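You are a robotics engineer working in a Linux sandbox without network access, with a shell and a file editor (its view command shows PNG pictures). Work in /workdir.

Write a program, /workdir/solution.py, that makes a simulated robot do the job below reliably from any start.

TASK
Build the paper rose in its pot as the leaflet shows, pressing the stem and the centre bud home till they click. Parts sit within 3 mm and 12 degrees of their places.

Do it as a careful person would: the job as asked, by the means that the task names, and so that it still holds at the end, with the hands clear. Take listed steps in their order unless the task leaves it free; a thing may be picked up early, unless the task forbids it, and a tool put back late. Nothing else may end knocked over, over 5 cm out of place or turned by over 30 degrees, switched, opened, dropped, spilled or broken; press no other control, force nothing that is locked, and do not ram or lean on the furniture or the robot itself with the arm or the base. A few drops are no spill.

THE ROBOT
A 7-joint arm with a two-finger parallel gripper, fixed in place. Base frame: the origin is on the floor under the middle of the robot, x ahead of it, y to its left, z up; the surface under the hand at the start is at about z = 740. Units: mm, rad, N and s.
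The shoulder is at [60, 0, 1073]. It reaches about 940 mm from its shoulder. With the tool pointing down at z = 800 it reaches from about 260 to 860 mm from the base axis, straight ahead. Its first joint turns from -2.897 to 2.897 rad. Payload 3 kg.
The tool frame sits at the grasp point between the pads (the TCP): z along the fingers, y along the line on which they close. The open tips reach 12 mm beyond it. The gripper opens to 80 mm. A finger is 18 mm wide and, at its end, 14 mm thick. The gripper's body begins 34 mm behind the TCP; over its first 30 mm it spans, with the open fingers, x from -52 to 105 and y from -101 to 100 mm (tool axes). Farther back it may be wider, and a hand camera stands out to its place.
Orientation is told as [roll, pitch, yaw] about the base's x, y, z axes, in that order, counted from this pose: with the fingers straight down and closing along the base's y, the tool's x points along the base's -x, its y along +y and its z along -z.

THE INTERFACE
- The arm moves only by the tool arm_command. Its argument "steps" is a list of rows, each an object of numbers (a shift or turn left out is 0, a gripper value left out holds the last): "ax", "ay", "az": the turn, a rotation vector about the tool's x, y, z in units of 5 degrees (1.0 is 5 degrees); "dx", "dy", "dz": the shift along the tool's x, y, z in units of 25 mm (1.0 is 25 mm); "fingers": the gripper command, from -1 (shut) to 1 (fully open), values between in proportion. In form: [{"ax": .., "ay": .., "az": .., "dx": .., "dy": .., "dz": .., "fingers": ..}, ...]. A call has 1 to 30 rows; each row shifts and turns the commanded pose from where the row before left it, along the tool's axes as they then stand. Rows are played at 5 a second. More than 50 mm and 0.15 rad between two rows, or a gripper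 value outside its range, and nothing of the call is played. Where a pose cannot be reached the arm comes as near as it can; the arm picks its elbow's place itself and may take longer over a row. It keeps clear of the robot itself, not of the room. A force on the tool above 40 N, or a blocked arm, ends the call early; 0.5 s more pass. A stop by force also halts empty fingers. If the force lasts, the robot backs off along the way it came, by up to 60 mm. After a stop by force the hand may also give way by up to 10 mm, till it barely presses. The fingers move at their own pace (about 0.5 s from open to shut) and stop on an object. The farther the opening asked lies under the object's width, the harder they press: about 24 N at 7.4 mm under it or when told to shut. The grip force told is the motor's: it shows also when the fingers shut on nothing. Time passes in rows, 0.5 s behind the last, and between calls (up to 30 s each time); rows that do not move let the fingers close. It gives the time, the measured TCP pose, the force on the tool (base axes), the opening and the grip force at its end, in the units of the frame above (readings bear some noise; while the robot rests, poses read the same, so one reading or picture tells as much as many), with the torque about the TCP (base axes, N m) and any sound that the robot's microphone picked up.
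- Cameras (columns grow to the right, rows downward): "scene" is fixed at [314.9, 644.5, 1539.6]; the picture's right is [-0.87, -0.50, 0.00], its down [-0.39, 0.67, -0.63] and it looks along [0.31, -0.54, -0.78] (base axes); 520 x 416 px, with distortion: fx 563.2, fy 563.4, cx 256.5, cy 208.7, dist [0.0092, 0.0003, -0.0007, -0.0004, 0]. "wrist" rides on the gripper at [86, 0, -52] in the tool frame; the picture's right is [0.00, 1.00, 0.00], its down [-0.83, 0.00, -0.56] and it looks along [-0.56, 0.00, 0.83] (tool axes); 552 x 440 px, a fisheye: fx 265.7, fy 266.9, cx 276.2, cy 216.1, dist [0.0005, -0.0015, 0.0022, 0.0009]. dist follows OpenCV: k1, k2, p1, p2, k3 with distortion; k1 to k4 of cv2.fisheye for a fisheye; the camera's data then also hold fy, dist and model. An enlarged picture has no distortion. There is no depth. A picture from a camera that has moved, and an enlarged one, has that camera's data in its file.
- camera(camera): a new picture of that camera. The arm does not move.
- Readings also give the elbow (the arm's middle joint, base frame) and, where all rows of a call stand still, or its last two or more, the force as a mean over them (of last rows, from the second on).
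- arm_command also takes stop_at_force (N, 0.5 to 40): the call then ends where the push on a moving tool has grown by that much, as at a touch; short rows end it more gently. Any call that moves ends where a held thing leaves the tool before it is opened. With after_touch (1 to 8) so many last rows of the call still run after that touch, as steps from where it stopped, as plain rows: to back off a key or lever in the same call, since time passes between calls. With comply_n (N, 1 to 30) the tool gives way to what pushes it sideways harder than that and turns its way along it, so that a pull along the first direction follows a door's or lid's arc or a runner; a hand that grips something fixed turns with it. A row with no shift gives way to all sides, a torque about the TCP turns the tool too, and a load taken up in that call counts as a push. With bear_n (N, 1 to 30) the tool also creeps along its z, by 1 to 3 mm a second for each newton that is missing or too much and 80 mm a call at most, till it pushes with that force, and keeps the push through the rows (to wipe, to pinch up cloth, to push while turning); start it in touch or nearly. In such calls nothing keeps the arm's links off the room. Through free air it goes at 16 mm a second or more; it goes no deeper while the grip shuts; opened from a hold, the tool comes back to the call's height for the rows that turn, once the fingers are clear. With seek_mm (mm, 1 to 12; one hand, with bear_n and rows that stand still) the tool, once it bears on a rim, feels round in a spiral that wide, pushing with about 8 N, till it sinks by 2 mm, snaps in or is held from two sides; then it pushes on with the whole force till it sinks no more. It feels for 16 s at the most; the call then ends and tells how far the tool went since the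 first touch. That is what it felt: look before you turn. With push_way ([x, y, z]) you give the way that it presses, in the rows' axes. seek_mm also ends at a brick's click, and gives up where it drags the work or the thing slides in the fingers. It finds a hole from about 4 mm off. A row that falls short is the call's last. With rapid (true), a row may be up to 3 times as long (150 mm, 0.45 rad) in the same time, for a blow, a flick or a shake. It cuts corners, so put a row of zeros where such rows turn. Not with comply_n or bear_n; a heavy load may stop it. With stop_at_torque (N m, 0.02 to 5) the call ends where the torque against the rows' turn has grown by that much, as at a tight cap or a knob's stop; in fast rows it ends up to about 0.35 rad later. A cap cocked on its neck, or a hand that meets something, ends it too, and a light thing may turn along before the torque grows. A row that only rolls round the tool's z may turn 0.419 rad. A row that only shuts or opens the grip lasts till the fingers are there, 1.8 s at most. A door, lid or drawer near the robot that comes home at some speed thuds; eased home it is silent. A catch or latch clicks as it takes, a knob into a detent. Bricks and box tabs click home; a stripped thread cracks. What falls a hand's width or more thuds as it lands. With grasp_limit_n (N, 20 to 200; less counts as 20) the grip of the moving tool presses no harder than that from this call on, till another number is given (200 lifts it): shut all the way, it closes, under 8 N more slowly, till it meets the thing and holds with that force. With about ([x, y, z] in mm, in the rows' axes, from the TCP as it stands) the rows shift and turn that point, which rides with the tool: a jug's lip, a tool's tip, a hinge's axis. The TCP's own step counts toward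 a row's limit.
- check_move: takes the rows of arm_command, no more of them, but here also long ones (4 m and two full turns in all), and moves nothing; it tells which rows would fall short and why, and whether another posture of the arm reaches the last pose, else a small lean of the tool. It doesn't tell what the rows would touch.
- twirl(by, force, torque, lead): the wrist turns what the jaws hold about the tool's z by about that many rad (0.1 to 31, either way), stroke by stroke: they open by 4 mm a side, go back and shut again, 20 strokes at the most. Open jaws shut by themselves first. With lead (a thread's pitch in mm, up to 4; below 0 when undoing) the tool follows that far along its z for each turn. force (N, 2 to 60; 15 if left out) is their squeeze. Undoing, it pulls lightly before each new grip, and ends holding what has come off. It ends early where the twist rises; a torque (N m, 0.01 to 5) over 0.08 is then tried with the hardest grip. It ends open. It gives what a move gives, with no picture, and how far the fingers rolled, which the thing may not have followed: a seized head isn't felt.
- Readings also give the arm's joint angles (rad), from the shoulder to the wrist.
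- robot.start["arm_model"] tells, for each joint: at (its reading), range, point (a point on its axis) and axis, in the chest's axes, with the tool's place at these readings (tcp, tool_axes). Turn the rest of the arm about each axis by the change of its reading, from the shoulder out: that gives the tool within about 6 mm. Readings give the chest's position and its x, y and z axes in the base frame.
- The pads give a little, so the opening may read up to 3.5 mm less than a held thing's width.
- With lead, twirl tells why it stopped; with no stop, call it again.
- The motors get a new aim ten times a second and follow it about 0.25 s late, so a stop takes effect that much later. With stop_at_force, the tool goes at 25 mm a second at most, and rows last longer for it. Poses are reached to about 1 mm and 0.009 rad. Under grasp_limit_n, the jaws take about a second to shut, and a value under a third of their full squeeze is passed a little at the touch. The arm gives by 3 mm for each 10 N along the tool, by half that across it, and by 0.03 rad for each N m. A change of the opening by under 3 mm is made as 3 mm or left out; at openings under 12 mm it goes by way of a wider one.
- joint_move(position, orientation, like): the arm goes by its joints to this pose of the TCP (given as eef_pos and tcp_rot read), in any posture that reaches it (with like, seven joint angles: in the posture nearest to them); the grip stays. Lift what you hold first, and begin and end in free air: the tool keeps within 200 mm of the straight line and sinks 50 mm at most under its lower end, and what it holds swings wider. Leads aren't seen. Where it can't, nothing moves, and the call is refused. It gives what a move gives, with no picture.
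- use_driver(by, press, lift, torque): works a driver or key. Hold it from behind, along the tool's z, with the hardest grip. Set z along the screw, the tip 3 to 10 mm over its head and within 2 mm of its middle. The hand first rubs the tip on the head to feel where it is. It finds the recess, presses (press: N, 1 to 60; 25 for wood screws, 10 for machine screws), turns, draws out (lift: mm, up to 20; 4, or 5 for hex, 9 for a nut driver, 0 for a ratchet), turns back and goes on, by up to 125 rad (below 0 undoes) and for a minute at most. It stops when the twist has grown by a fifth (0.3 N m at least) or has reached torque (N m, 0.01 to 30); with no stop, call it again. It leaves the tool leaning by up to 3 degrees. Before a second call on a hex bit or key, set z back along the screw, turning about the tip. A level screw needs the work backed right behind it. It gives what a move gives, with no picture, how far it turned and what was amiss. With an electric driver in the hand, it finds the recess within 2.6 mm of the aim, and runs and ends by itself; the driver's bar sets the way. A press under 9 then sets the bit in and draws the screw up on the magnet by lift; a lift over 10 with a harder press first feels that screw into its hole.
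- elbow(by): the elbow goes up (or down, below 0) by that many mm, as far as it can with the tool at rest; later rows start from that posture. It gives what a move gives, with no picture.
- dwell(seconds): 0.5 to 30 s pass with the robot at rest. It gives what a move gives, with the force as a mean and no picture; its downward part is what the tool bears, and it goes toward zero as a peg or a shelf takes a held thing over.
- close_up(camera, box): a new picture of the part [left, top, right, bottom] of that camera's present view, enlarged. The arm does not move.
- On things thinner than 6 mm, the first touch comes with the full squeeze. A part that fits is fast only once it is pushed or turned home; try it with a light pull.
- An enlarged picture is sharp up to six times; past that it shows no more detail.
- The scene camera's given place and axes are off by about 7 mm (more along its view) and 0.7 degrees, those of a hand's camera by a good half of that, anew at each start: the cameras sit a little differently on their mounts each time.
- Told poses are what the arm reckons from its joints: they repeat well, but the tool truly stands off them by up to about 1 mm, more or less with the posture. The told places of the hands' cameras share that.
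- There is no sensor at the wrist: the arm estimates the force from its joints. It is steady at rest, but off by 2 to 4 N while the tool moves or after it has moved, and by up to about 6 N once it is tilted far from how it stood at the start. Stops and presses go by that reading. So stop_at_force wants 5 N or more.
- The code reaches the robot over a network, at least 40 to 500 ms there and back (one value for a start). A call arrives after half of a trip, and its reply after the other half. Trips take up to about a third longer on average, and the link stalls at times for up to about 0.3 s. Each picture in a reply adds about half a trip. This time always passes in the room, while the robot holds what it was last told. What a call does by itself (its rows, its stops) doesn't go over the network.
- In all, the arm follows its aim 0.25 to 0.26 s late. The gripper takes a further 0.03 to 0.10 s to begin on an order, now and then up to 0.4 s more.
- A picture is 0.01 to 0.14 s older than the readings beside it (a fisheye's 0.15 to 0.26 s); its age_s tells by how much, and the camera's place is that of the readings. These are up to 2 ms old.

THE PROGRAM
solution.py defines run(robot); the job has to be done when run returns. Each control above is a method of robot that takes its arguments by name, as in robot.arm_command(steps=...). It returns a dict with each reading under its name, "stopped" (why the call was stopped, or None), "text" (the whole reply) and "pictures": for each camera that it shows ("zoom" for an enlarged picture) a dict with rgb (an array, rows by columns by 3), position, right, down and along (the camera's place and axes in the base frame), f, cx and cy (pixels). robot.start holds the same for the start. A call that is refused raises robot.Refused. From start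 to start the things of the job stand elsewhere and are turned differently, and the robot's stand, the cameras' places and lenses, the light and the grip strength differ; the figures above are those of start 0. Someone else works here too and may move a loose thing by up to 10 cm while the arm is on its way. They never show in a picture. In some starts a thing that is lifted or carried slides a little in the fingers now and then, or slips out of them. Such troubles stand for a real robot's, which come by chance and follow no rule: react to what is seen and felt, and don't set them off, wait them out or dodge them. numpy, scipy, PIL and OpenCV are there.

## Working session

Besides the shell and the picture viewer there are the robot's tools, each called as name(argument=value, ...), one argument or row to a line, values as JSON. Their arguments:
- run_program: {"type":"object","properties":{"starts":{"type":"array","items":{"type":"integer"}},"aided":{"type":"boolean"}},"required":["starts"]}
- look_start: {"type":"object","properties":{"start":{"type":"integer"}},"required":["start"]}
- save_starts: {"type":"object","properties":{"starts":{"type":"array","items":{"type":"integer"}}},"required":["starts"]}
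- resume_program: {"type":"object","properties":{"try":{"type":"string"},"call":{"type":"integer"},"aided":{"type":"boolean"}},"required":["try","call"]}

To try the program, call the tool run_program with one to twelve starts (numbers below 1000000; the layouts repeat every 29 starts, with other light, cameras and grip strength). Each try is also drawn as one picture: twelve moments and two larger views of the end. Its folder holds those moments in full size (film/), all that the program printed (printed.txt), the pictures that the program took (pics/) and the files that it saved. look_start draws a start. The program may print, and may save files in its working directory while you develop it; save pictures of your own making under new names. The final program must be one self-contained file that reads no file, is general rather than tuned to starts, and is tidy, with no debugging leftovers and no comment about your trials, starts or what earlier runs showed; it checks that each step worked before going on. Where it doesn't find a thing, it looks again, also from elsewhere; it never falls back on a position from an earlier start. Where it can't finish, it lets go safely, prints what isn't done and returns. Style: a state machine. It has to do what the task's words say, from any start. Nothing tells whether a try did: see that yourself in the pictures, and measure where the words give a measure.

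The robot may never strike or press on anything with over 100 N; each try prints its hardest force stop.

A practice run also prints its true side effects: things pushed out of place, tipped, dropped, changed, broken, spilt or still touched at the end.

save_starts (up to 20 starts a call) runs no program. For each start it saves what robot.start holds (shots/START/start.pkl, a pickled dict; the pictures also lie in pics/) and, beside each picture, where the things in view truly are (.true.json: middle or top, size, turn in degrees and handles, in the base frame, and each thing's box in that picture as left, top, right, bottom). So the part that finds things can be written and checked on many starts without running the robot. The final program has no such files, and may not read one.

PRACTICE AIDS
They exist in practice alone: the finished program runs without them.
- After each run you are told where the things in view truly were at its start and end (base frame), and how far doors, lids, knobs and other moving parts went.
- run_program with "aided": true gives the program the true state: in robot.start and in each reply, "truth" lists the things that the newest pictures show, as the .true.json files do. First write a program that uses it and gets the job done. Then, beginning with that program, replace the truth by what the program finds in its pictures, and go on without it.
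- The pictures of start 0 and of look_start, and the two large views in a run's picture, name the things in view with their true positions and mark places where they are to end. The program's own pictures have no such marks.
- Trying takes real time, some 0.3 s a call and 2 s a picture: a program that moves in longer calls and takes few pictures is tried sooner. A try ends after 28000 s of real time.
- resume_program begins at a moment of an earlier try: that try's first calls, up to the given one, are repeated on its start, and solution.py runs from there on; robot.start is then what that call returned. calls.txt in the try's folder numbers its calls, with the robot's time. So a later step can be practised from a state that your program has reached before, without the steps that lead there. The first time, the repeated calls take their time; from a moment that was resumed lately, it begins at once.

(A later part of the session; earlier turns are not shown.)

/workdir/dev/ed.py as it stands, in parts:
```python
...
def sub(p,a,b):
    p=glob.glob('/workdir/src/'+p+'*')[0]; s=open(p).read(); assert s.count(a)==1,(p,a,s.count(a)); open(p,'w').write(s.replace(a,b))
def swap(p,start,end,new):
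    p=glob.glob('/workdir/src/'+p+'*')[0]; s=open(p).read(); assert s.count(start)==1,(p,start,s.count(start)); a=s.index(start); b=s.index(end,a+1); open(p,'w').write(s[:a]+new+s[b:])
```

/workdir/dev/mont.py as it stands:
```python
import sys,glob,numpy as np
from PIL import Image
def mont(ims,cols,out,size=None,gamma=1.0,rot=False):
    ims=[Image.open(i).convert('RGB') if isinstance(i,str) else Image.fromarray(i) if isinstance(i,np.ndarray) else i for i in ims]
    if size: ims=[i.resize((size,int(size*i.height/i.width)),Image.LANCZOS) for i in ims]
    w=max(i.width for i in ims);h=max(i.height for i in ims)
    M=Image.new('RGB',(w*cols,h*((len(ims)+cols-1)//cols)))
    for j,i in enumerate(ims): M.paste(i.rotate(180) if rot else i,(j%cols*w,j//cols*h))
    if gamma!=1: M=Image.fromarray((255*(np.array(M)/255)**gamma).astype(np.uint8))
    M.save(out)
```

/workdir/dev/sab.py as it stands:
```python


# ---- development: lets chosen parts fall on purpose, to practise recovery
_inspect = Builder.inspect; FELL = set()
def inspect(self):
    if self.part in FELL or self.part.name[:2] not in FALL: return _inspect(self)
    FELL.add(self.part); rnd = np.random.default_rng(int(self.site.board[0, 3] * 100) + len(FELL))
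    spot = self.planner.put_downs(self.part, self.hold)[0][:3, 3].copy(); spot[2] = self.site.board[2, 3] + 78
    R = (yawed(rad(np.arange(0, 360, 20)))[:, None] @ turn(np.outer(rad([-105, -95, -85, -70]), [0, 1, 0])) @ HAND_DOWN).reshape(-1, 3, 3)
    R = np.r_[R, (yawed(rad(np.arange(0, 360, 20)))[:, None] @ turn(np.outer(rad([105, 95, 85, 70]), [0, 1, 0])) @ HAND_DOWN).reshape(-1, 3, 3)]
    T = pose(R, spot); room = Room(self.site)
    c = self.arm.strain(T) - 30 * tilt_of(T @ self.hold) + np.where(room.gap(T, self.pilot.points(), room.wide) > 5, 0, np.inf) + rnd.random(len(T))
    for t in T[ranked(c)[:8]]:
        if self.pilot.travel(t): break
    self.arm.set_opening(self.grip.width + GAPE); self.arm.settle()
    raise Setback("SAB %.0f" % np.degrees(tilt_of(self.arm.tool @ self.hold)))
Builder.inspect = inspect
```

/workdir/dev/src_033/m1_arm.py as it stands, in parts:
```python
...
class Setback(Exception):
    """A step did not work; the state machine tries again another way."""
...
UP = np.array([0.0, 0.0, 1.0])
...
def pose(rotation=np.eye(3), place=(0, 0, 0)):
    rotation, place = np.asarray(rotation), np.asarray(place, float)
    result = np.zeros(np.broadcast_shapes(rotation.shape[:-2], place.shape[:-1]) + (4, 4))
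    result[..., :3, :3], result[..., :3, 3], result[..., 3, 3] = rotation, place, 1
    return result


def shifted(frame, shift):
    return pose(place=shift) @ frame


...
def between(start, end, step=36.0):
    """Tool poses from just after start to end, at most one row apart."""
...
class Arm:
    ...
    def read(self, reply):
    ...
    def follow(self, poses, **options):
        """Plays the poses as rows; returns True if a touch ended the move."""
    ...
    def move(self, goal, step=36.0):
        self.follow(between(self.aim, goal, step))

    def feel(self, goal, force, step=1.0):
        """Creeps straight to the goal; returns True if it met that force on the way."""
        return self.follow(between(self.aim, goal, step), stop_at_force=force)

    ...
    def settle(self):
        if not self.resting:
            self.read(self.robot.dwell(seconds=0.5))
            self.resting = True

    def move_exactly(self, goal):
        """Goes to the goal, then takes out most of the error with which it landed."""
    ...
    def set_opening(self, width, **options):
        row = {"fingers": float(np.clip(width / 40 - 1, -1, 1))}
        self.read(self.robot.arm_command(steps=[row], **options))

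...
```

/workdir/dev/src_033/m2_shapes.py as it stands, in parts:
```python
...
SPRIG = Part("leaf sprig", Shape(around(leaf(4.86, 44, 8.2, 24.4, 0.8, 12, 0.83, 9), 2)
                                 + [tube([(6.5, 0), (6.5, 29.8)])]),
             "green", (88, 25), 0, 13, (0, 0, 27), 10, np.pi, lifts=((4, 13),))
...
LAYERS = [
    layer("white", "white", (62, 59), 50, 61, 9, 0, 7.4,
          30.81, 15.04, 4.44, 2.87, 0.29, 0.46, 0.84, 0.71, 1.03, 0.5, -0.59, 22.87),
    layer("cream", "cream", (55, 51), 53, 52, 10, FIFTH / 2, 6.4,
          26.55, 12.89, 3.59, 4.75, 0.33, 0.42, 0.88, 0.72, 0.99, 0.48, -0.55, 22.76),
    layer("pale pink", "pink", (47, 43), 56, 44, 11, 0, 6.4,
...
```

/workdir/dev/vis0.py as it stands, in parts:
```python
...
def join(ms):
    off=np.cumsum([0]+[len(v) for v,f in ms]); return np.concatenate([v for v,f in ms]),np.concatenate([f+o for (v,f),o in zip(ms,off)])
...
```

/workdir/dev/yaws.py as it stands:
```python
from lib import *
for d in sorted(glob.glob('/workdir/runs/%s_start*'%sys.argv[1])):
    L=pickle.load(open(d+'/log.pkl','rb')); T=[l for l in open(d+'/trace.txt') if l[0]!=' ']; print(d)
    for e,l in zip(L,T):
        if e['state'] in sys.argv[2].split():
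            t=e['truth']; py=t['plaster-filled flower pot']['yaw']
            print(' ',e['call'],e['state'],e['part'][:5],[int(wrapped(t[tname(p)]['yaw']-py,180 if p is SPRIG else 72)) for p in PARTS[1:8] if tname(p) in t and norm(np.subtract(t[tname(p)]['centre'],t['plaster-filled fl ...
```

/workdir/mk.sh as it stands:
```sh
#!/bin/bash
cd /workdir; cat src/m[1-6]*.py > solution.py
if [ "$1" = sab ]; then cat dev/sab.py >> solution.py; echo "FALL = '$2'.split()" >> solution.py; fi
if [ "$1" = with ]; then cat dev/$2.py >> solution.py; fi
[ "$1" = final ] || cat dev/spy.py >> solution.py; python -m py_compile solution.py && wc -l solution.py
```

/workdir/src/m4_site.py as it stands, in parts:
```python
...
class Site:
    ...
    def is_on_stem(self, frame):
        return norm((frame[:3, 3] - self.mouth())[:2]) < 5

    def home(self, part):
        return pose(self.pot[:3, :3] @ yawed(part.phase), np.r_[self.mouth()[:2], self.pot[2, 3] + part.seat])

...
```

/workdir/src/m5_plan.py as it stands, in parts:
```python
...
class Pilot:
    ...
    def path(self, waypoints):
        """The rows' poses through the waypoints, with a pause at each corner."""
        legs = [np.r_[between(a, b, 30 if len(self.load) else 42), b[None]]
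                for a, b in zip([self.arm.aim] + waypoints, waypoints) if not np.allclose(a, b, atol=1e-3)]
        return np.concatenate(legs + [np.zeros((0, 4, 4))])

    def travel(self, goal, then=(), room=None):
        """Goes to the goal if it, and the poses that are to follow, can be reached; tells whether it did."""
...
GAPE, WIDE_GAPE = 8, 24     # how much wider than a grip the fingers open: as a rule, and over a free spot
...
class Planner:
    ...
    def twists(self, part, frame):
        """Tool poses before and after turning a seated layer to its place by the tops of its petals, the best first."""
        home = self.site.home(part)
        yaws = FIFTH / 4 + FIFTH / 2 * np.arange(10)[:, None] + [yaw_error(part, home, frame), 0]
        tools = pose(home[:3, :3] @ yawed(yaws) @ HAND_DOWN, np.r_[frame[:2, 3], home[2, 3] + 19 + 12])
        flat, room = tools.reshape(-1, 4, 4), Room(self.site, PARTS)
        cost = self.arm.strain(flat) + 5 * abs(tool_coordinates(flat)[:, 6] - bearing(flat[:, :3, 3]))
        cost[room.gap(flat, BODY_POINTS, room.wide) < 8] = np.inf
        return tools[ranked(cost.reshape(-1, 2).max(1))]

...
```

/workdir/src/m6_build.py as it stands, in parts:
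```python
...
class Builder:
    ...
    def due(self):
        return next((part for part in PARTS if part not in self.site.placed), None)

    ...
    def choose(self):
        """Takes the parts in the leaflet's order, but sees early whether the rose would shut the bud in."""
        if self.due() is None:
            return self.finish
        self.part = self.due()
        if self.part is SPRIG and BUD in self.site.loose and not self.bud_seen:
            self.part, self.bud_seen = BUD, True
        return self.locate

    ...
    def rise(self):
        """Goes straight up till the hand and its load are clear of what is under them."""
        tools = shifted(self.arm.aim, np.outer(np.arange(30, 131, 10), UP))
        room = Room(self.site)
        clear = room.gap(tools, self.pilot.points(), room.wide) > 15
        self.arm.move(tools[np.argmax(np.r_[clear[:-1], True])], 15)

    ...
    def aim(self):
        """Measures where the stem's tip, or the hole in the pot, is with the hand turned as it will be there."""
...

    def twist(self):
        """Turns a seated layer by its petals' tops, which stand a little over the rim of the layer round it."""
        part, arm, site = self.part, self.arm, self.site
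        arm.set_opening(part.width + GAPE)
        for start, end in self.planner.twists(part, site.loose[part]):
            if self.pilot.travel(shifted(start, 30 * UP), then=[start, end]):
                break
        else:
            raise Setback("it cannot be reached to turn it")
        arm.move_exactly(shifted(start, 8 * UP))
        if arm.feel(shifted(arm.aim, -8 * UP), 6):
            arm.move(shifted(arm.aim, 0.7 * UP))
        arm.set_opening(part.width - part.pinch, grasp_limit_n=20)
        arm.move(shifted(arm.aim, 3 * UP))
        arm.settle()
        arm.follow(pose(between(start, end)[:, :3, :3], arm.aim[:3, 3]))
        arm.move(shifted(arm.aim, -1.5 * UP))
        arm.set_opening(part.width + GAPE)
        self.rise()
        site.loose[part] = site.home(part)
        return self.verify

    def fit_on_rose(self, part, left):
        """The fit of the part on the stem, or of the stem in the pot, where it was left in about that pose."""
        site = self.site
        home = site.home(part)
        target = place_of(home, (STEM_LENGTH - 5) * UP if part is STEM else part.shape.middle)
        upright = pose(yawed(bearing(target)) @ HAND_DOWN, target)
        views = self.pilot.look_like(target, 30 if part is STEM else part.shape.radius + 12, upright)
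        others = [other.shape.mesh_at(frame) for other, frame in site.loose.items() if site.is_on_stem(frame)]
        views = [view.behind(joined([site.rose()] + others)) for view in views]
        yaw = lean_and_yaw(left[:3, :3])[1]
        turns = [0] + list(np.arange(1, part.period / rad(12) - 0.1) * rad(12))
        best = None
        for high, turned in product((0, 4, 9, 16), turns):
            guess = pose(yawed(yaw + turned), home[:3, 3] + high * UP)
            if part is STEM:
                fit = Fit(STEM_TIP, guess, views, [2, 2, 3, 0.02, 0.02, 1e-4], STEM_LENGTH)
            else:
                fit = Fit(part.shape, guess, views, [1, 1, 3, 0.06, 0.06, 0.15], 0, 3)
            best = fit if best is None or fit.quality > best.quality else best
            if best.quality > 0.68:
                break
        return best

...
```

```bash
cd /workdir; python dev/yaws.py 035 "verify twist" | head -120; cat dev/spy.py; cat dev/ed.py
```

```text
/workdir/runs/035_start29
  105 verify stem [] w14.4/0 
  173 verify leaf  [-6] w21.3/0 
  229 verify calyx [-6, 0] w49.6/0 
  316 verify white [-7, 0, -26] w69.4/0 
  324 twist white [-7, 0, -2] w68.7/0 
  342 verify white [-7, 0, -2] w68.7/0 
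  404 verify cream [-7, 0, -2, 32] w59.6/0 
  412 twist cream [-7, -31, -34, -3] w59.8/0 
  430 verify cream [-7, -31, -34, -3] w59.8/0 
  490 verify pale  [-7, -31, -34, -3, -19] w51.9/0 
  498 twist pale  [-7, -33, -36, 19, 6] w51.5/0 
  516 verify pale  [-7, -33, -36, 19, 6] w51.5/0 
  585 verify deep  [-7, -33, -36, 19, 6, 27] w43.5/0 
  593 twist deep  [-7, -33, -36, 19, 6, -1] w43.3/0 
  611 verify deep  [-7, -33, -36, 19, 6, -1] w43.3/0 
  666 verify red p [-7, -33, -36, 19, 6, -1, 18] w35.6/0 
  674 twist red p [-7, -33, -36, 19, 6, -1, -1] w35.6/0 
  691 verify red p [-7, -33, -36, 19, 6, -1, -1] w35.6/0 
  782 verify centr [-7, -33, -36, 19, 6, -1, -1] w24.8/0 
/workdir/runs/035_start42
  98 verify stem [] w14.4/0 
  172 verify leaf  [1] w20.7/0 
  236 verify calyx [1, 0] w48.8/0 
  326 verify white [1, 1, -19] w69.6/0 
  334 twist white [1, 1, -1] w69.6/0 
  347 verify white [1, 1, -1] w69.6/0 
  402 verify cream [1, 1, -1, 29] w59.9/0 
  410 twist cream [1, 1, -1, 1] w60.3/0 
  423 verify cream [1, 1, -1, 1] w60.3/0 
  489 verify pale  [1, 1, -1, 1, 19] w52.2/0 
  497 twist pale  [0, 0, -2, 0, 0] w52.2/0 
  515 verify pale  [0, 0, -2, 0, 0] w52.2/0 
  575 verify deep  [0, 0, -2, 0, 0, -24] w43.7/0 
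  583 twist deep  [0, 0, -2, 0, 0, -1] w43.3/0 
  598 verify deep  [0, 0, -2, 0, 0, -1] w43.3/0 
  654 verify red p [0, 0, -2, 0, 0, -1, 34] w35.5/0 
  662 twist red p [0, 0, -2, 0, 0, -1, -1] w35.5/0 
  680 verify red p [0, 0, -2, 0, 0, -1, -1] w35.5/0 
  743 verify centr [0, 0, -2, 0, 0, -1, -1] w25.5/0 
/workdir/runs/035_start43
  110 verify stem [] w0.0/25 
  172 verify leaf  [0] w21.1/0 
  236 verify calyx [0, 0] w48.7/0 
  325 verify white [0, 0, 33] w69.1/0 
  333 twist white [0, 0, 0] w69.4/0 
  346 verify white [0, 0, 0] w69.4/0 
  409 verify cream [0, 0, 0, -18] w60.1/0 
  417 twist cream [0, -1, 14, -2] w60.4/0 
  430 verify cream [0, -1, 14, -2] w60.4/0 
  495 verify pale  [0, -1, 14, -2, 24] w52.1/0 
  503 twist pale  [0, -1, 14, -2, 0] w52.0/0 
  516 verify pale  [0, -1, 14, -2, 0] w52.0/0 
  575 verify deep  [0, -1, 14, -2, 0, 21] w43.6/0 
  583 twist deep  [0, -1, 14, -2, 0, 0] w43.1/0 
  598 verify deep  [0, -1, 14, -2, 0, 0] w43.1/0 
  675 verify red p [0, -1, 14, -2, 0, 0, -27] w35.8/0 
  683 twist red p [0, -1, 14, -2, -1, 25, 1] w36.2/0 
  698 verify red p [0, -1, 14, -2, -1, 25, 1] w36.2/0 
  791 verify centr [0, -1, 14, -2, -1, 25, 1] w24.8/0 
/workdir/runs/035_start44
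  101 verify stem [] w14.4/0 
  168 verify leaf  [0] w21.3/0 
  226 verify calyx [0, 0] w49.0/0 
  319 verify white [0, 0, 28] w68.8/0 
  327 twist white [0, 0, -1] w69.2/0 
  344 verify white [0, 0, -1] w69.2/0 
  398 verify cream [0, 0, -1, 19] w59.7/0 
  406 twist cream [0, -1, -21, 5] w59.7/0 
  419 verify cream [0, -1, -21, 5] w59.7/0 
  476 verify pale  [0, -1, -21, 5, -24] w52.4/0 
  484 twist pale  [0, -1, -21, 5, 0] w51.7/0 
  502 verify pale  [0, -1, -21, 5, 0] w51.7/0 
  558 verify deep  [0, -1, -21, 5, 0, 33] w43.7/0 
  566 twist deep  [0, -1, -21, 5, 0, -1] w43.3/0 
  579 verify deep  [0, -1, -21, 5, 0, -1] w43.3/0 
  639 verify red p [0, -1, -21, 5, 0, -1, -19] w35.3/0 
  647 twist red p [0, -1, -21, 5, 0, -1, -1] w35.7/0 
  660 verify red p [0, -1, -21, 5, 0, -1, -1] w35.7/0 
  747 verify centr [0, -1, -21, 5, 0, -1, -1] w25.5/0 


# ---- development wrapper
import pickle, time, traceback
_Fit = Fit
JOINTS = []; LOG = []; FITS = []; TRUTH = {}; NOW = [0, 0]; B = []
class Fit(_Fit):
    def __init__(s, *a, **k):
        _Fit.__init__(s, *a, **k); s.args = (a[3:], k); s.truth = dict(TRUTH); s.tool = B[0].arm.tool.copy(); FITS.append(s)
def _name(shape): return next((n for n, v in [(p.name, p.shape) for p in PARTS] + [('tip', STEM_TIP), ('pot', POT)] if v is shape), 'rose')
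def _view(v): return {k: x for k, x in v.__dict__.items() if k not in ('smooth', 'edge_maps')}
def run(robot):
    out = open('trace.txt', 'w')
    class Spy:
        def __getattr__(s, n):
            a = getattr(robot, n)
            if n in ('start', 'Refused'): return a
            def f(**k):
                r = a(**k); NOW[1] += 1
                if 't' in r: NOW[0] = r['t']
                if 'joint angles' in r: JOINTS.append((NOW[1], r['joint angles'], r['eef_pos'], r['tcp_rot']))
                for t in r.get('truth', []) or []: TRUTH[t['name']] = t
                if n == 'joint_move' and max(abs(np.array(r['joint angles']) - k['like'])) > .25: out.write('      call %d swing off %s\n' % (NOW[1], (np.array(r['joint angles']) - k['like']).round(1)))
                if n == 'arm_command' and ((r.get('stopped') and 'as was asked' not in r['text']) or 'heard' in r['text'] or 'reach' in r['text']):
                    out.write('      call %d %s z%.1f %s\n' % (NOW[1], {a: b for a, b in k.items() if a != 'steps'}, r['eef_pos'][2], [l[:110] for l in r['text'].split('\n') if 'stopped' in l or 'heard' in l or 'reach' in l]))
                if n == 'check_move' and 'fall short' in r['text']: out.write('      check: %s\n' % r['text'][:200].replace('\n', ' '))
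                return r
            return f
    b = Builder(Spy()); B.append(b); feel = b.arm.feel
    def felt(goal, force, step=1.0):
        r = feel(goal, force, step)
        if b.hold is not None and b.goal is not None and norm((b.goal - b.arm.tool @ b.hold)[:2, 3]) < 9:
            d = (b.arm.tool @ b.hold - b.goal)[:3, 3]; e = yawed(bearing((b.arm.tool @ b.eye.mount - b.goal)[:3, 3])).T @ d
            out.write('      feel %s %s\n' % (r, e.round(1)))
        return r
    b.arm.feel = felt
    def wrap(name):
        m = getattr(b, name)
        def f():
            del FITS[:]; t0 = time.process_time(); c0 = NOW[1]; res = 'EXC'
            try:
                r = m(); res = ''; return r
            except Exception as e:
                res = 'SETBACK %s' % e; raise
            finally:
                fits = FITS[:] if name not in ('locate', 'calibrate') else sorted(FITS, key=lambda f: -f.quality)[:1]
                out.write('%d t%.0f %s %s cpu%.1f w%.1f/%.0f tilt%+.0f %s %s\n' % (c0, NOW[0], name, b.part.name[:5], time.process_time() - t0, b.arm.width, b.arm.squeeze, np.degrees(tool_tilt(b.arm.tool)) * np.sign(b.arm.tool[2, 0]),
                    ' '.join('[%s q%.2f %s %s]' % (_name(f.shape)[:3], f.quality, ','.join('%.1f' % x for x in f.change[:3]), ','.join('%.0f' % x for x in np.degrees(f.change[3:6]))) for f in fits[:9]), res)); out.flush()
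                LOG.append(dict(state=name, part=b.part.name, call=c0, res=res, truth=dict(TRUTH), tool=b.arm.tool.copy(), hold=b.hold, goal=b.goal, mount=b.eye.mount, width=b.arm.width,
                    site=dict(board=b.site.board, leaflet=b.site.leaflet, tint=b.site.tint, loose={p.name: f for p, f in b.site.loose.items()}, placed={p.name: f for p, f in b.site.placed.items()}, clutter=b.site.clutter),
                    fits=[dict(shape=_name(f.shape), guess=f.guess, frame=f.frame, q=f.quality, args=f.args, truth=f.truth, tool=f.tool, views=[_view(v) for v in f.views]) for f in fits]))
        f.__name__ = name; setattr(b, name, f)
    for name in 'find_board calibrate survey locate reach grasp inspect put_down aim thread push_stem release press verify review nudge twist sweep recover finish give_up'.split(): wrap(name)
    import builtins; said = []; globals()['print'] = lambda t: said.append(t.replace(' petal layer', '')[:48] if 'Trace' not in t and 'line' not in t else t)
    try: b.run()
    except Exception: print(traceback.format_exc()[-900:])
    builtins.print('; '.join(said)); pickle.dump(LOG, open('log.pkl', 'wb')); pickle.dump(JOINTS, open('joints.pkl', 'wb'))
import glob
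def sub(p,a,b):
    p=glob.glob('/workdir/src/'+p+'*')[0]; s=open(p).read(); assert s.count(a)==1,(p,a,s.count(a)); open(p,'w').write(s.replace(a,b))
def swap(p,start,end,new):
    p=glob.glob('/workdir/src/'+p+'*')[0]; s=open(p).read(); assert s.count(start)==1,(p,start,s.count(start)); a=s.index(start); b=s.index(end,a+1); open(p,'w').write(s[:a]+new+s[b:])
```

```bash
cd /workdir; cat > /tmp/e.py <<'E'
import sys; sys.path.insert(0,'/workdir/dev')
from ed import *
sub('m6', """        arm.move(shifted(arm.aim, 3 * UP))
        arm.settle()
        arm.follow(pose(between(start, end)[:, :3, :3], arm.aim[:3, 3]))
        arm.move(shifted(arm.aim, -1.5 * UP))
""", """        arm.move(shifted(arm.aim, 8 * UP), 3)
        arm.settle()
        arm.follow(pose(between(start, end)[:, :3, :3], arm.aim[:3, 3]))
        arm.feel(shifted(arm.aim, -6.5 * UP), 6, 2)
""")
s=open('/workdir/dev/spy.py').read()
s=s.replace("JOINTS.append((NOW[1], r['joint angles'], r['eef_pos'], r['tcp_rot']))","JOINTS.append((NOW[1], r['joint angles'], r['eef_pos'], r['tcp_rot'], r.get('width'), r.get('force'), {t['name']: (t.get('centre'), t.get('yaw')) for t in r.get('truth', []) or []}))")
open('/workdir/dev/spy.py','w').write(s)
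E
python /tmp/e.py; ./mk.sh with sab2; sed -n 400,414p runs/035_start29/calls.txt | cut -c1-200; python - <<'E'
import pickle
J=pickle.load(open('/workdir/runs/035_start29/joints.pkl','rb'))
for j in J:
    if 410<=j[0]<=432: print(j[0],j[2],j[3])
E
```

```text
2092 solution.py
400 540.5 s dwell
401 540.7 s close_up
402 542.0 s arm_command
403 543.1 s arm_command
404 544.3 s arm_command
405 545.0 s check_move
406 546.8 s arm_command
407 548.0 s dwell
408 548.3 s close_up
409 548.7 s check_move
410 550.2 s arm_command
411 551.5 s dwell
412 551.8 s close_up
413 553.3 s arm_command
414 553.7 s check_move
410 [750.6, 169.5, 935.5] [-0.002, 0.0, 0.286]
411 [750.5, 169.9, 935.4] [-0.002, 0.0, 0.286]
413 [750.5, 169.9, 935.4] [-0.002, 0.0, 0.286]
415 [655.7, 190.9, 913.0] [-0.004, -0.003, 0.583]
416 [655.5, 190.7, 891.5] [-0.004, -0.003, 0.581]
417 [655.4, 190.8, 891.3] [-0.004, -0.003, 0.581]
418 [656.7, 191.3, 891.2] [-0.004, -0.002, 0.581]
419 [656.6, 191.3, 891.3] [-0.004, -0.003, 0.581]
420 [656.6, 191.3, 891.2] [-0.004, -0.003, 0.581]
421 [656.6, 191.3, 891.2] [-0.004, -0.003, 0.581]
422 [655.7, 190.7, 890.1] [-0.004, -0.003, 0.581]
423 [655.4, 191.1, 882.6] [-0.004, -0.002, 0.581]
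424 [655.7, 191.2, 884.6] [-0.002, -0.002, 0.581]
425 [655.7, 191.1, 884.9] [-0.002, 0.002, 0.581]
426 [656.0, 191.1, 885.5] [0.0, 0.0, 0.581]
427 [656.2, 191.0, 885.8] [0.004, -0.001, -0.002]
428 [656.5, 191.2, 885.7] [0.004, -0.003, -0.002]
429 [656.1, 190.8, 883.9] [0.004, -0.003, -0.002]
430 [656.5, 191.1, 914.8] [0.0, 0.0, -0.002]
432 [723.8, 258.9, 935.4] [0.0, -0.002, 0.283]
```

run_program(
  starts=[29,43,44,45],
  aided=true,
)

```text
start 29: the program ran to its end; ended at 1069 s after 799 calls; force stops 0; side effects: none; picture: runs/036_start29/film.png
truly, at the start (base frame, mm): leaf sprig middle [686.0, 428.0, 764.0], turned -109.0 degrees; green calyx middle [460.0, 68.0, 750.0], turned -34.0 degrees; white petal layer middle [622.0, -5.0, 760.0], turned 178.0 degrees; cream petal layer middle [605.0, 373.0, 760.0], turned 100.0 degrees; pale pink petal layer middle [564.0, 282.0, 760.0], turned -62.0 degrees; deep pink petal layer middle [597.0, -76.0, 760.0], turned -47.0 degrees; red petal layer middle [693.0, 333.0, 760.0], turned 164.0 degrees; rose stem middle [687.0, 295.0, 798.0], turned -90.0 degrees; centre bud middle [569.0, 177.0, 757.0], turned -18.0 degrees; plaster-filled flower pot middle [657.0, 190.0, 774.0], turned -90.0 degrees; rose project board middle [617.0, 190.0, 754.0], turned -90.0 degrees
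truly, at the end (base frame, mm): leaf sprig middle [657.0, 190.0, 814.0], turned -96.0 degrees; green calyx middle [659.0, 190.0, 839.0], turned -17.0 degrees; white petal layer middle [657.0, 191.0, 860.0], turned 166.0 degrees; cream petal layer middle [657.0, 190.0, 863.0], turned -73.0 degrees; pale pink petal layer middle [657.0, 191.0, 866.0], turned -14.0 degrees; deep pink petal layer middle [657.0, 191.0, 869.0], turned -45.0 degrees; red petal layer middle [657.0, 190.0, 872.0], turned 45.0 degrees; centre bud middle [657.0, 190.0, 880.0], turned -176.0 degrees; plaster-filled flower pot middle [657.0, 190.0, 774.0], turned -90.0 degrees; rose project board middle [617.0, 190.0, 754.0], turned -90.0 degrees; rose leaflet middle [876.0, 156.0, 873.0], turned -90.0 degrees
The rose is built.

start 43: the program ran to its end; ended at 921 s after 827 calls; force stops 0; side effects: none; picture: runs/036_start43/film.png
truly, at the start (base frame, mm): leaf sprig middle [416.0, 718.0, 764.0], turned -72.0 degrees; green calyx middle [337.0, 621.0, 759.0], turned 180.0 degrees; white petal layer middle [688.0, 361.0, 760.0], turned 88.0 degrees; cream petal layer middle [312.0, 535.0, 760.0], turned -155.0 degrees; pale pink petal layer middle [600.0, 278.0, 760.0], turned -114.0 degrees; deep pink petal layer middle [477.0, 379.0, 760.0], turned -43.0 degrees; red petal layer middle [547.0, 453.0, 760.0], turned 115.0 degrees; rose stem middle [454.0, 659.0, 798.0], turned -45.0 degrees; centre bud middle [422.0, 534.0, 757.0], turned 143.0 degrees; rose project board middle [479.0, 535.0, 754.0], turned -45.0 degrees; plaster-filled flower pot middle [507.0, 564.0, 774.0], turned -45.0 degrees
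truly, at the end (base frame, mm): leaf sprig middle [507.0, 563.0, 814.0], turned 135.0 degrees; green calyx middle [507.0, 565.0, 839.0], turned 102.0 degrees; white petal layer middle [507.0, 563.0, 860.0], turned 59.0 degrees; cream petal layer middle [507.0, 563.0, 863.0], turned -104.0 degrees; pale pink petal layer middle [507.0, 563.0, 866.0], turned -175.0 degrees; deep pink petal layer middle [507.0, 563.0, 869.0], turned -39.0 degrees; red petal layer middle [507.0, 564.0, 872.0], turned 90.0 degrees; centre bud middle [507.0, 563.0, 880.0], turned -109.0 degrees; plaster-filled flower pot middle [507.0, 563.0, 774.0], turned -45.0 degrees; rose project board middle [479.0, 535.0, 754.0], turned -45.0 degrees; rose leaflet middle [676.0, 737.0, 873.0], turned -42.0 degrees
leaf sprig: a move ended early: stopped in row 4; The rose is built.

start 44: the program ran to its end; ended at 897 s after 779 calls; force stops 0; side effects: none; picture: runs/036_start44/film.png
truly, at the start (base frame, mm): leaf sprig middle [613.0, 341.0, 764.0], turned -107.0 degrees; green calyx middle [781.0, 325.0, 759.0], turned 7.0 degrees; white petal layer middle [661.0, 6.0, 760.0], turned -157.0 degrees; cream petal layer middle [636.0, 483.0, 760.0], turned -56.0 degrees; pale pink petal layer middle [776.0, 59.0, 760.0], turned 171.0 degrees; deep pink petal layer middle [579.0, -83.0, 760.0], turned 149.0 degrees; red petal layer middle [544.0, 19.0, 760.0], turned 116.0 degrees; rose stem middle [737.0, 295.0, 798.0], turned -90.0 degrees; centre bud middle [627.0, 188.0, 757.0], turned -132.0 degrees; plaster-filled flower pot middle [707.0, 190.0, 774.0], turned -90.0 degrees; rose project board middle [667.0, 190.0, 754.0], turned -90.0 degrees
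truly, at the end (base frame, mm): leaf sprig middle [707.0, 190.0, 814.0], turned -90.0 degrees; green calyx middle [709.0, 189.0, 839.0], turned -19.0 degrees; white petal layer middle [707.0, 190.0, 860.0], turned 105.0 degrees; cream petal layer middle [707.0, 190.0, 863.0], turned 148.0 degrees; pale pink petal layer middle [707.0, 190.0, 866.0], turned -160.0 degrees; deep pink petal layer middle [707.0, 190.0, 869.0], turned -91.0 degrees; red petal layer middle [707.0, 190.0, 872.0], turned 53.0 degrees; centre bud middle [707.0, 190.0, 880.0], turned -117.0 degrees; plaster-filled flower pot middle [707.0, 190.0, 774.0], turned -90.0 degrees; rose project board middle [667.0, 190.0, 754.0], turned -90.0 degrees; rose leaflet middle [935.0, 211.0, 873.0], turned -84.0 degrees
The rose is built.

start 45: the program ran to its end; ended at 929 s after 773 calls; force stops 0; side effects: none; picture: runs/036_start45/film.png
truly, at the start (base frame, mm): leaf sprig middle [130.0, 717.0, 764.0], turned -61.0 degrees; green calyx middle [209.0, 826.0, 759.0], turned 66.0 degrees; white petal layer middle [624.0, 456.0, 760.0], turned -60.0 degrees; cream petal layer middle [193.0, 626.0, 757.0], turned 134.0 degrees; pale pink petal layer middle [437.0, 412.0, 760.0], turned -167.0 degrees; deep pink petal layer middle [525.0, 461.0, 760.0], turned -56.0 degrees; red petal layer middle [542.0, 331.0, 760.0], turned 129.0 degrees; rose stem middle [383.0, 730.0, 798.0], turned -45.0 degrees; centre bud middle [336.0, 605.0, 757.0], turned -177.0 degrees
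truly, at the end (base frame, mm): leaf sprig middle [436.0, 636.0, 814.0], turned 136.0 degrees; white petal layer middle [436.0, 636.0, 860.0], turned 31.0 degrees; cream petal layer middle [436.0, 636.0, 863.0], turned -45.0 degrees; pale pink petal layer middle [436.0, 636.0, 866.0], turned -117.0 degrees; deep pink petal layer middle [436.0, 635.0, 869.0], turned 172.0 degrees; red petal layer middle [436.0, 635.0, 872.0], turned -116.0 degrees; centre bud middle [436.0, 636.0, 880.0], turned -96.0 degrees; plaster-filled flower pot middle [436.0, 636.0, 774.0], turned -45.0 degrees; rose project board middle [408.0, 607.0, 754.0], turned -45.0 degrees; rose leaflet middle [565.0, 846.0, 873.0], turned -50.0 degrees
The rose is built.
```

```bash
cd /workdir; python dev/yaws.py 036 "twist"; cat > dev/tw.py <<'E'
from lib import *
d='/workdir/runs/'+sys.argv[1]; J=pickle.load(open(d+'/joints.pkl','rb')); c0,c1=int(sys.argv[2]),int(sys.argv[3])
C={int(l.split()[0]):l.split()[3] for l in open(d+'/calls.txt') if l[0].isdigit()}
for j in J:
    if c0<=j[0]<=c1: print(j[0],C.get(j[0],'')[:5],j[2],'%.0f'%np.degrees(j[3][2]),j[4],j[5],' '.join('%s %s %s'%(n[:3],c[2] if c else None,y) for n,(c,y) in j[6].items() if c and c[2]>830 and 'lea' not in n))
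E
grep -n "stopped in row" runs/036_start43/trace.txt
```

```text
/workdir/runs/036_start29
  326 twist white [-6, 0, -1] w69.2/0 
  404 twist cream [-6, 0, -33, 0] w59.6/0 
  489 twist pale  [-6, 1, -31, 17, 4] w51.8/0 
  584 twist deep  [-6, 1, -31, 17, 5, -1] w43.3/0 
  670 twist red p [-6, 1, -32, 17, 4, -27, -9] w35.6/0 
/workdir/runs/036_start43
  369 twist white [0, 0, 0] w69.5/0 
  452 twist cream [0, 0, 17, -3] w60.7/0 
  528 twist pale  [0, 0, 17, -3, 0] w52.1/0 
  613 twist deep  [0, 3, 32, 13, 14, 6] w43.9/0 
  697 twist red p [0, 3, 32, 13, 14, 6, -9] w35.4/0 
/workdir/runs/036_start44
  326 twist white [0, 0, -1] w69.5/0 
  409 twist cream [0, 0, -21, 1] w59.7/0 
  486 twist pale  [0, -1, -21, 22, 2] w52.4/0 
  568 twist deep  [0, -1, -21, 22, 2, 0] w43.3/0 
  656 twist red p [0, -1, -21, 22, 2, 0, -1] w35.7/0 
/workdir/runs/036_start45
  346 twist white [1, 0, 3] w69.0/0 
  423 twist cream [1, 0, 4, 0] w59.7/0 
  508 twist pale  [1, 0, 4, 0, 0] w52.5/0 
  591 twist deep  [1, 0, 4, 0, 0, 1] w43.8/0 
  678 twist red p [1, 0, 4, 0, 0, 1, 1] w35.4/0 
23:      call 148 {} z927.8 ['stopped in row 4: the held thing left the tool; the commanded pose is now the measured one']
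24:147 t159 aim leaf  cpu0.9 w0.0/25 tilt-10  SETBACK a move ended early: stopped in row 4: the held thing left the tool; the commanded pose is now the measured one
137:      call 823 {'stop_at_force': 12} z908.4 ['heard: snap', 'stopped in row 23: the force on the tool changed by as much as was asked; the commanded pose now lies on the r']
```

```bash
cd /workdir; python dev/tw.py 036_start29 404 424; python dev/tw.py 036_start29 670 690;  python dev/tw.py 036_start45 423 442
```

```text
405 arm_c [750.2, 169.9, 936.1] 16 59.6 [-3.0, -1.3, -0.9] gre 839.0 -18.0 whi 860.0 -163.0 cre 863.0 -58.0
407 arm_c [655.2, 191.4, 913.3] 33 59.6 [-1.7, -0.8, 0.7] gre 839.0 -18.0 whi 860.0 -163.0 cre 863.0 -58.0
408 arm_c [655.7, 191.2, 891.0] 33 59.6 [-2.7, -0.5, 1.0] gre 839.0 -18.0 whi 860.0 -163.0 cre 863.0 -58.0
409 dwell [655.6, 191.2, 891.2] 33 59.6 [-2.7, -0.6, 1.1] gre 839.0 -18.0 whi 860.0 -163.0 cre 863.0 -58.0
410 arm_c [657.1, 190.8, 890.9] 33 59.6 [-2.7, -1.6, -1.8] gre 839.0 -18.0 whi 860.0 -163.0 cre 863.0 -58.0
411 dwell [657.1, 190.8, 891.1] 33 59.6 [-2.8, -1.6, -1.7] gre 839.0 -18.0 whi 860.0 -163.0 cre 863.0 -58.0
412 arm_c [656.5, 191.7, 891.0] 33 59.6 [-1.9, -1.6, -1.9] gre 839.0 -18.0 whi 860.0 -163.0 cre 863.0 -58.0
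413 dwell [656.5, 191.6, 891.0] 33 59.6 [-2.0, -1.6, -1.9] gre 839.0 -18.0 whi 860.0 -163.0 cre 863.0 -58.0
414 arm_c [655.7, 191.4, 882.9] 33 59.6 [-3.1, -1.2, 0.3] gre 839.0 -18.0 whi 860.0 -163.0 cre 863.0 -58.0
415 arm_c [656.4, 191.0, 885.0] 33 49.8 [-2.4, -3.8, 5.3] gre 839.0 -18.0 whi 860.0 -162.0 cre 865.0 -58.0
416 arm_c [655.9, 191.3, 890.5] 33 49.8 [-1.6, -0.5, -2.0] gre 839.0 -18.0 whi 865.0 -162.0 cre 870.0 -58.0
417 dwell [655.9, 191.3, 890.4] 33 49.7 [-1.4, -0.7, -1.7] gre 839.0 -18.0 whi 865.0 -162.0 cre 870.0 -58.0
418 arm_c [655.7, 191.3, 890.5] 0 49.7 [-2.3, -1.8, -3.0] gre 839.0 -18.0 whi 865.0 165.0 cre 871.0 -90.0
419 arm_c [656.3, 191.2, 886.0] 0 49.7 [-2.8, -3.0, 0.3] gre 839.0 -18.0 whi 861.0 165.0 cre 866.0 -90.0
420 arm_c [656.3, 191.3, 886.0] 0 59.6 [-2.7, -2.8, -0.2] gre 839.0 -18.0 whi 860.0 165.0 cre 863.0 -90.0
421 arm_c [655.9, 191.2, 915.6] 0 59.6 [-1.8, -1.6, -1.4] gre 839.0 -18.0 whi 860.0 165.0 cre 863.0 -90.0
423 arm_c [723.9, 259.0, 935.3] 17 59.6 [-3.0, -1.4, -0.4] gre 839.0 -18.0 whi 860.0 165.0 cre 863.0 -90.0
424 dwell [723.9, 258.7, 935.6] 16 59.6 [-3.1, -1.5, -0.2] gre 839.0 -18.0 whi 860.0 165.0 cre 863.0 -90.0
671 arm_c [750.0, 169.1, 944.9] 16 35.8 [-3.4, -0.5, -1.1] gre 839.0 -17.0 whi 860.0 167.0 cre 863.0 -73.0 pal 866.0 -13.0 dee 869.0 -19.0 red 872.0 72.0
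673 arm_c [656.5, 191.1, 921.4] 18 35.8 [-0.8, -1.5, 0.0] gre 839.0 -17.0 whi 860.0 167.0 cre 863.0 -73.0 pal 866.0 -13.0 dee 869.0 -19.0 red 872.0 72.0
674 arm_c [656.9, 191.4, 899.9] 18 35.8 [-2.0, -0.7, 1.9] gre 839.0 -17.0 whi 860.0 167.0 cre 863.0 -73.0 pal 866.0 -13.0 dee 869.0 -19.0 red 872.0 72.0
675 dwell [656.9, 191.3, 900.0] 18 35.8 [-2.1, -0.7, 2.0] gre 839.0 -17.0 whi 860.0 167.0 cre 863.0 -73.0 pal 866.0 -13.0 dee 869.0 -19.0 red 872.0 72.0
676 arm_c [656.9, 191.3, 899.9] 18 35.8 [-2.1, -0.8, 2.0] gre 839.0 -17.0 whi 860.0 167.0 cre 863.0 -73.0 pal 866.0 -13.0 dee 869.0 -19.0 red 872.0 72.0
677 dwell [656.8, 191.3, 899.9] 18 35.8 [-2.2, -0.7, 2.0] gre 839.0 -17.0 whi 860.0 167.0 cre 863.0 -73.0 pal 866.0 -13.0 dee 869.0 -19.0 red 872.0 72.0
678 arm_c [656.8, 191.3, 899.9] 18 35.8 [-2.1, -0.7, 1.9] gre 839.0 -17.0 whi 860.0 167.0 cre 863.0 -73.0 pal 866.0 -13.0 dee 869.0 -19.0 red 872.0 72.0
679 dwell [656.8, 191.3, 899.9] 18 35.8 [-2.1, -0.8, 2.0] gre 839.0 -17.0 whi 860.0 167.0 cre 863.0 -73.0 pal 866.0 -13.0 dee 869.0 -19.0 red 872.0 72.0
680 arm_c [656.3, 192.1, 899.9] 18 35.8 [-2.7, -1.7, 1.0] gre 839.0 -17.0 whi 860.0 167.0 cre 863.0 -73.0 pal 866.0 -13.0 dee 869.0 -19.0 red 872.0 72.0
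681 arm_c [656.2, 192.2, 891.2] 18 35.8 [-1.8, -0.5, 0.7] gre 839.0 -17.0 whi 860.0 167.0 cre 863.0 -73.0 pal 866.0 -13.0 dee 869.0 -19.0 red 872.0 72.0
682 arm_c [656.2, 191.3, 892.1] 18 25.5 [-1.9, -3.4, 0.0] gre 839.0 -17.0 whi 860.0 166.0 cre 863.0 -73.0 pal 866.0 -13.0 dee 870.0 -26.0 red 874.0 64.0
683 arm_c [656.4, 191.3, 899.7] 18 25.5 [-2.8, -3.0, -1.0] gre 839.0 -17.0 whi 860.0 166.0 cre 863.0 -73.0 pal 866.0 -13.0 dee 877.0 -26.0 red 881.0 64.0
684 dwell [656.4, 191.3, 899.7] 18 25.5 [-2.7, -3.1, -0.5] gre 839.0 -17.0 whi 860.0 166.0 cre 863.0 -73.0 pal 866.0 -13.0 dee 877.0 -26.0 red 881.0 64.0
685 arm_c [656.2, 191.4, 899.8] -0 25.5 [-2.1, -3.3, -1.4] gre 839.0 -17.0 whi 860.0 166.0 cre 863.0 -73.0 pal 866.0 -14.0 dee 877.0 -45.0 red 881.0 45.0
686 arm_c [656.0, 191.1, 893.8] -0 25.5 [-2.0, -1.5, 1.6] gre 839.0 -17.0 whi 860.0 166.0 cre 863.0 -73.0 pal 866.0 -14.0 dee 872.0 -45.0 red 876.0 45.0
687 arm_c [655.9, 191.8, 893.6] -0 35.6 [-1.4, -0.9, -1.1] gre 839.0 -17.0 whi 860.0 166.0 cre 863.0 -73.0 pal 866.0 -14.0 dee 869.0 -45.0 red 872.0 45.0
688 arm_c [655.6, 191.5, 923.9] -0 35.6 [-3.1, -1.0, -1.4] gre 839.0 -17.0 whi 860.0 166.0 cre 863.0 -73.0 pal 866.0 -14.0 dee 869.0 -45.0 red 872.0 45.0
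690 arm_c [723.6, 258.0, 944.3] 16 35.6 [-2.2, -1.2, -0.8] gre 839.0 -17.0 whi 860.0 166.0 cre 863.0 -73.0 pal 866.0 -14.0 dee 869.0 -45.0 red 872.0 45.0
424 arm_c [498.2, 636.7, 930.0] 56 60.3 [-3.4, -1.6, -3.5] gre 839.0 27.0 whi 860.0 30.0 cre 863.0 -26.0
426 arm_c [436.0, 635.7, 913.3] 63 60.3 [-3.4, -2.1, -1.5] gre 839.0 27.0 whi 860.0 30.0 cre 863.0 -26.0
427 arm_c [436.0, 635.3, 890.6] 63 60.3 [-2.6, -0.7, -2.4] gre 839.0 27.0 whi 860.0 30.0 cre 863.0 -26.0
428 dwell [436.0, 635.2, 890.7] 63 60.3 [-2.7, -0.7, -2.2] gre 839.0 27.0 whi 860.0 30.0 cre 863.0 -26.0
429 arm_c [437.0, 635.6, 890.6] 63 60.3 [-2.6, -0.1, -3.2] gre 839.0 27.0 whi 860.0 30.0 cre 863.0 -26.0
430 dwell [436.7, 635.8, 890.9] 63 60.3 [-2.6, -0.2, -3.1] gre 839.0 27.0 whi 860.0 30.0 cre 863.0 -26.0
431 arm_c [436.3, 635.9, 883.6] 63 60.3 [-2.9, -0.8, 0.4] gre 839.0 27.0 whi 860.0 30.0 cre 863.0 -26.0
432 arm_c [436.3, 635.9, 883.5] 63 48.7 [-2.7, -0.8, 0.4] gre 839.0 27.0 whi 860.0 31.0 cre 863.0 -26.0
433 arm_c [436.6, 635.9, 891.1] 63 48.7 [-2.1, -1.0, -4.4] gre 839.0 27.0 whi 860.0 31.0 cre 871.0 -26.0
434 dwell [436.6, 635.9, 890.9] 63 48.7 [-1.9, -1.0, -4.5] gre 839.0 27.0 whi 860.0 31.0 cre 870.0 -26.0
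435 arm_c [436.7, 635.9, 891.5] 45 48.7 [-3.4, -0.2, -3.5] gre 839.0 27.0 whi 860.0 31.0 cre 871.0 -44.0
436 arm_c [436.5, 635.8, 884.8] 45 48.7 [-2.4, -1.8, -0.8] gre 839.0 27.0 whi 860.0 31.0 cre 864.0 -44.0
437 arm_c [436.4, 635.9, 884.9] 45 59.7 [-1.6, -2.8, 0.3] gre 839.0 27.0 whi 860.0 31.0 cre 863.0 -45.0
438 arm_c [436.5, 635.5, 914.7] 45 59.7 [-2.0, -3.8, -2.4] gre 839.0 27.0 whi 860.0 31.0 cre 863.0 -45.0
440 arm_c [422.0, 688.3, 930.9] 55 59.7 [-0.4, -1.8, -1.9] gre 839.0 27.0 whi 860.0 31.0 cre 863.0 -45.0
441 dwell [422.1, 688.3, 931.1] 55 59.7 [-0.3, -1.8, -1.8] gre 839.0 27.0 whi 860.0 31.0 cre 863.0 -45.0
```

```bash
cd /workdir; cat > /tmp/e.py <<'E'
import sys; sys.path.insert(0,'/workdir/dev')
from ed import *
swap('m6', "    def twist(self):", "    def fit_on_rose", '''    def twist(self):
        """Turns a seated layer by its petals' tops, which stand a little over the rim of the layer round it.
        Other layers may turn along, so all are looked at again."""
        part, arm, site = self.part, self.arm, self.site
        arm.set_opening(part.width + GAPE)
        for start, end in self.planner.twists(part, site.loose[part]):
            if self.pilot.travel(shifted(start, 30 * UP), then=[start, end]):
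                break
        else:
            raise Setback("it cannot be reached to turn it")
        arm.move_exactly(shifted(start, 8 * UP))
        if arm.feel(shifted(arm.aim, (start[2, 3] - arm.tool[2, 3]) * UP), 6):
            arm.move(shifted(arm.aim, UP))
        arm.set_opening(part.width - part.pinch, grasp_limit_n=20)
        arm.move(shifted(arm.aim, 6 * UP), 3)
        arm.settle()
        arm.follow(pose(between(start, end)[:, :3, :3], arm.aim[:3, 3]))
        arm.feel(shifted(arm.aim, -4.5 * UP), 6, 2)
        arm.set_opening(part.width + GAPE)
        self.rise()
        site.loose[part] = site.home(part)
        site.loose.update({other: site.placed.pop(other) for other in LAYERS if other in site.placed})
        return self.choose

''')
sub('m6', '''        self.part = self.due()
        if self.part is SPRIG''', '''        self.part = self.due()
        if self.part in LAYERS and self.part in self.site.loose and self.site.is_on_stem(self.site.loose[self.part]):
            return self.verify
        if self.part is SPRIG''')
sub('m5', "home[2, 3] + 19 + 12", "home[2, 3] + 20.7 + 12")
E
python /tmp/e.py; ./mk.sh with sab2
```

```text
2096 solution.py
```

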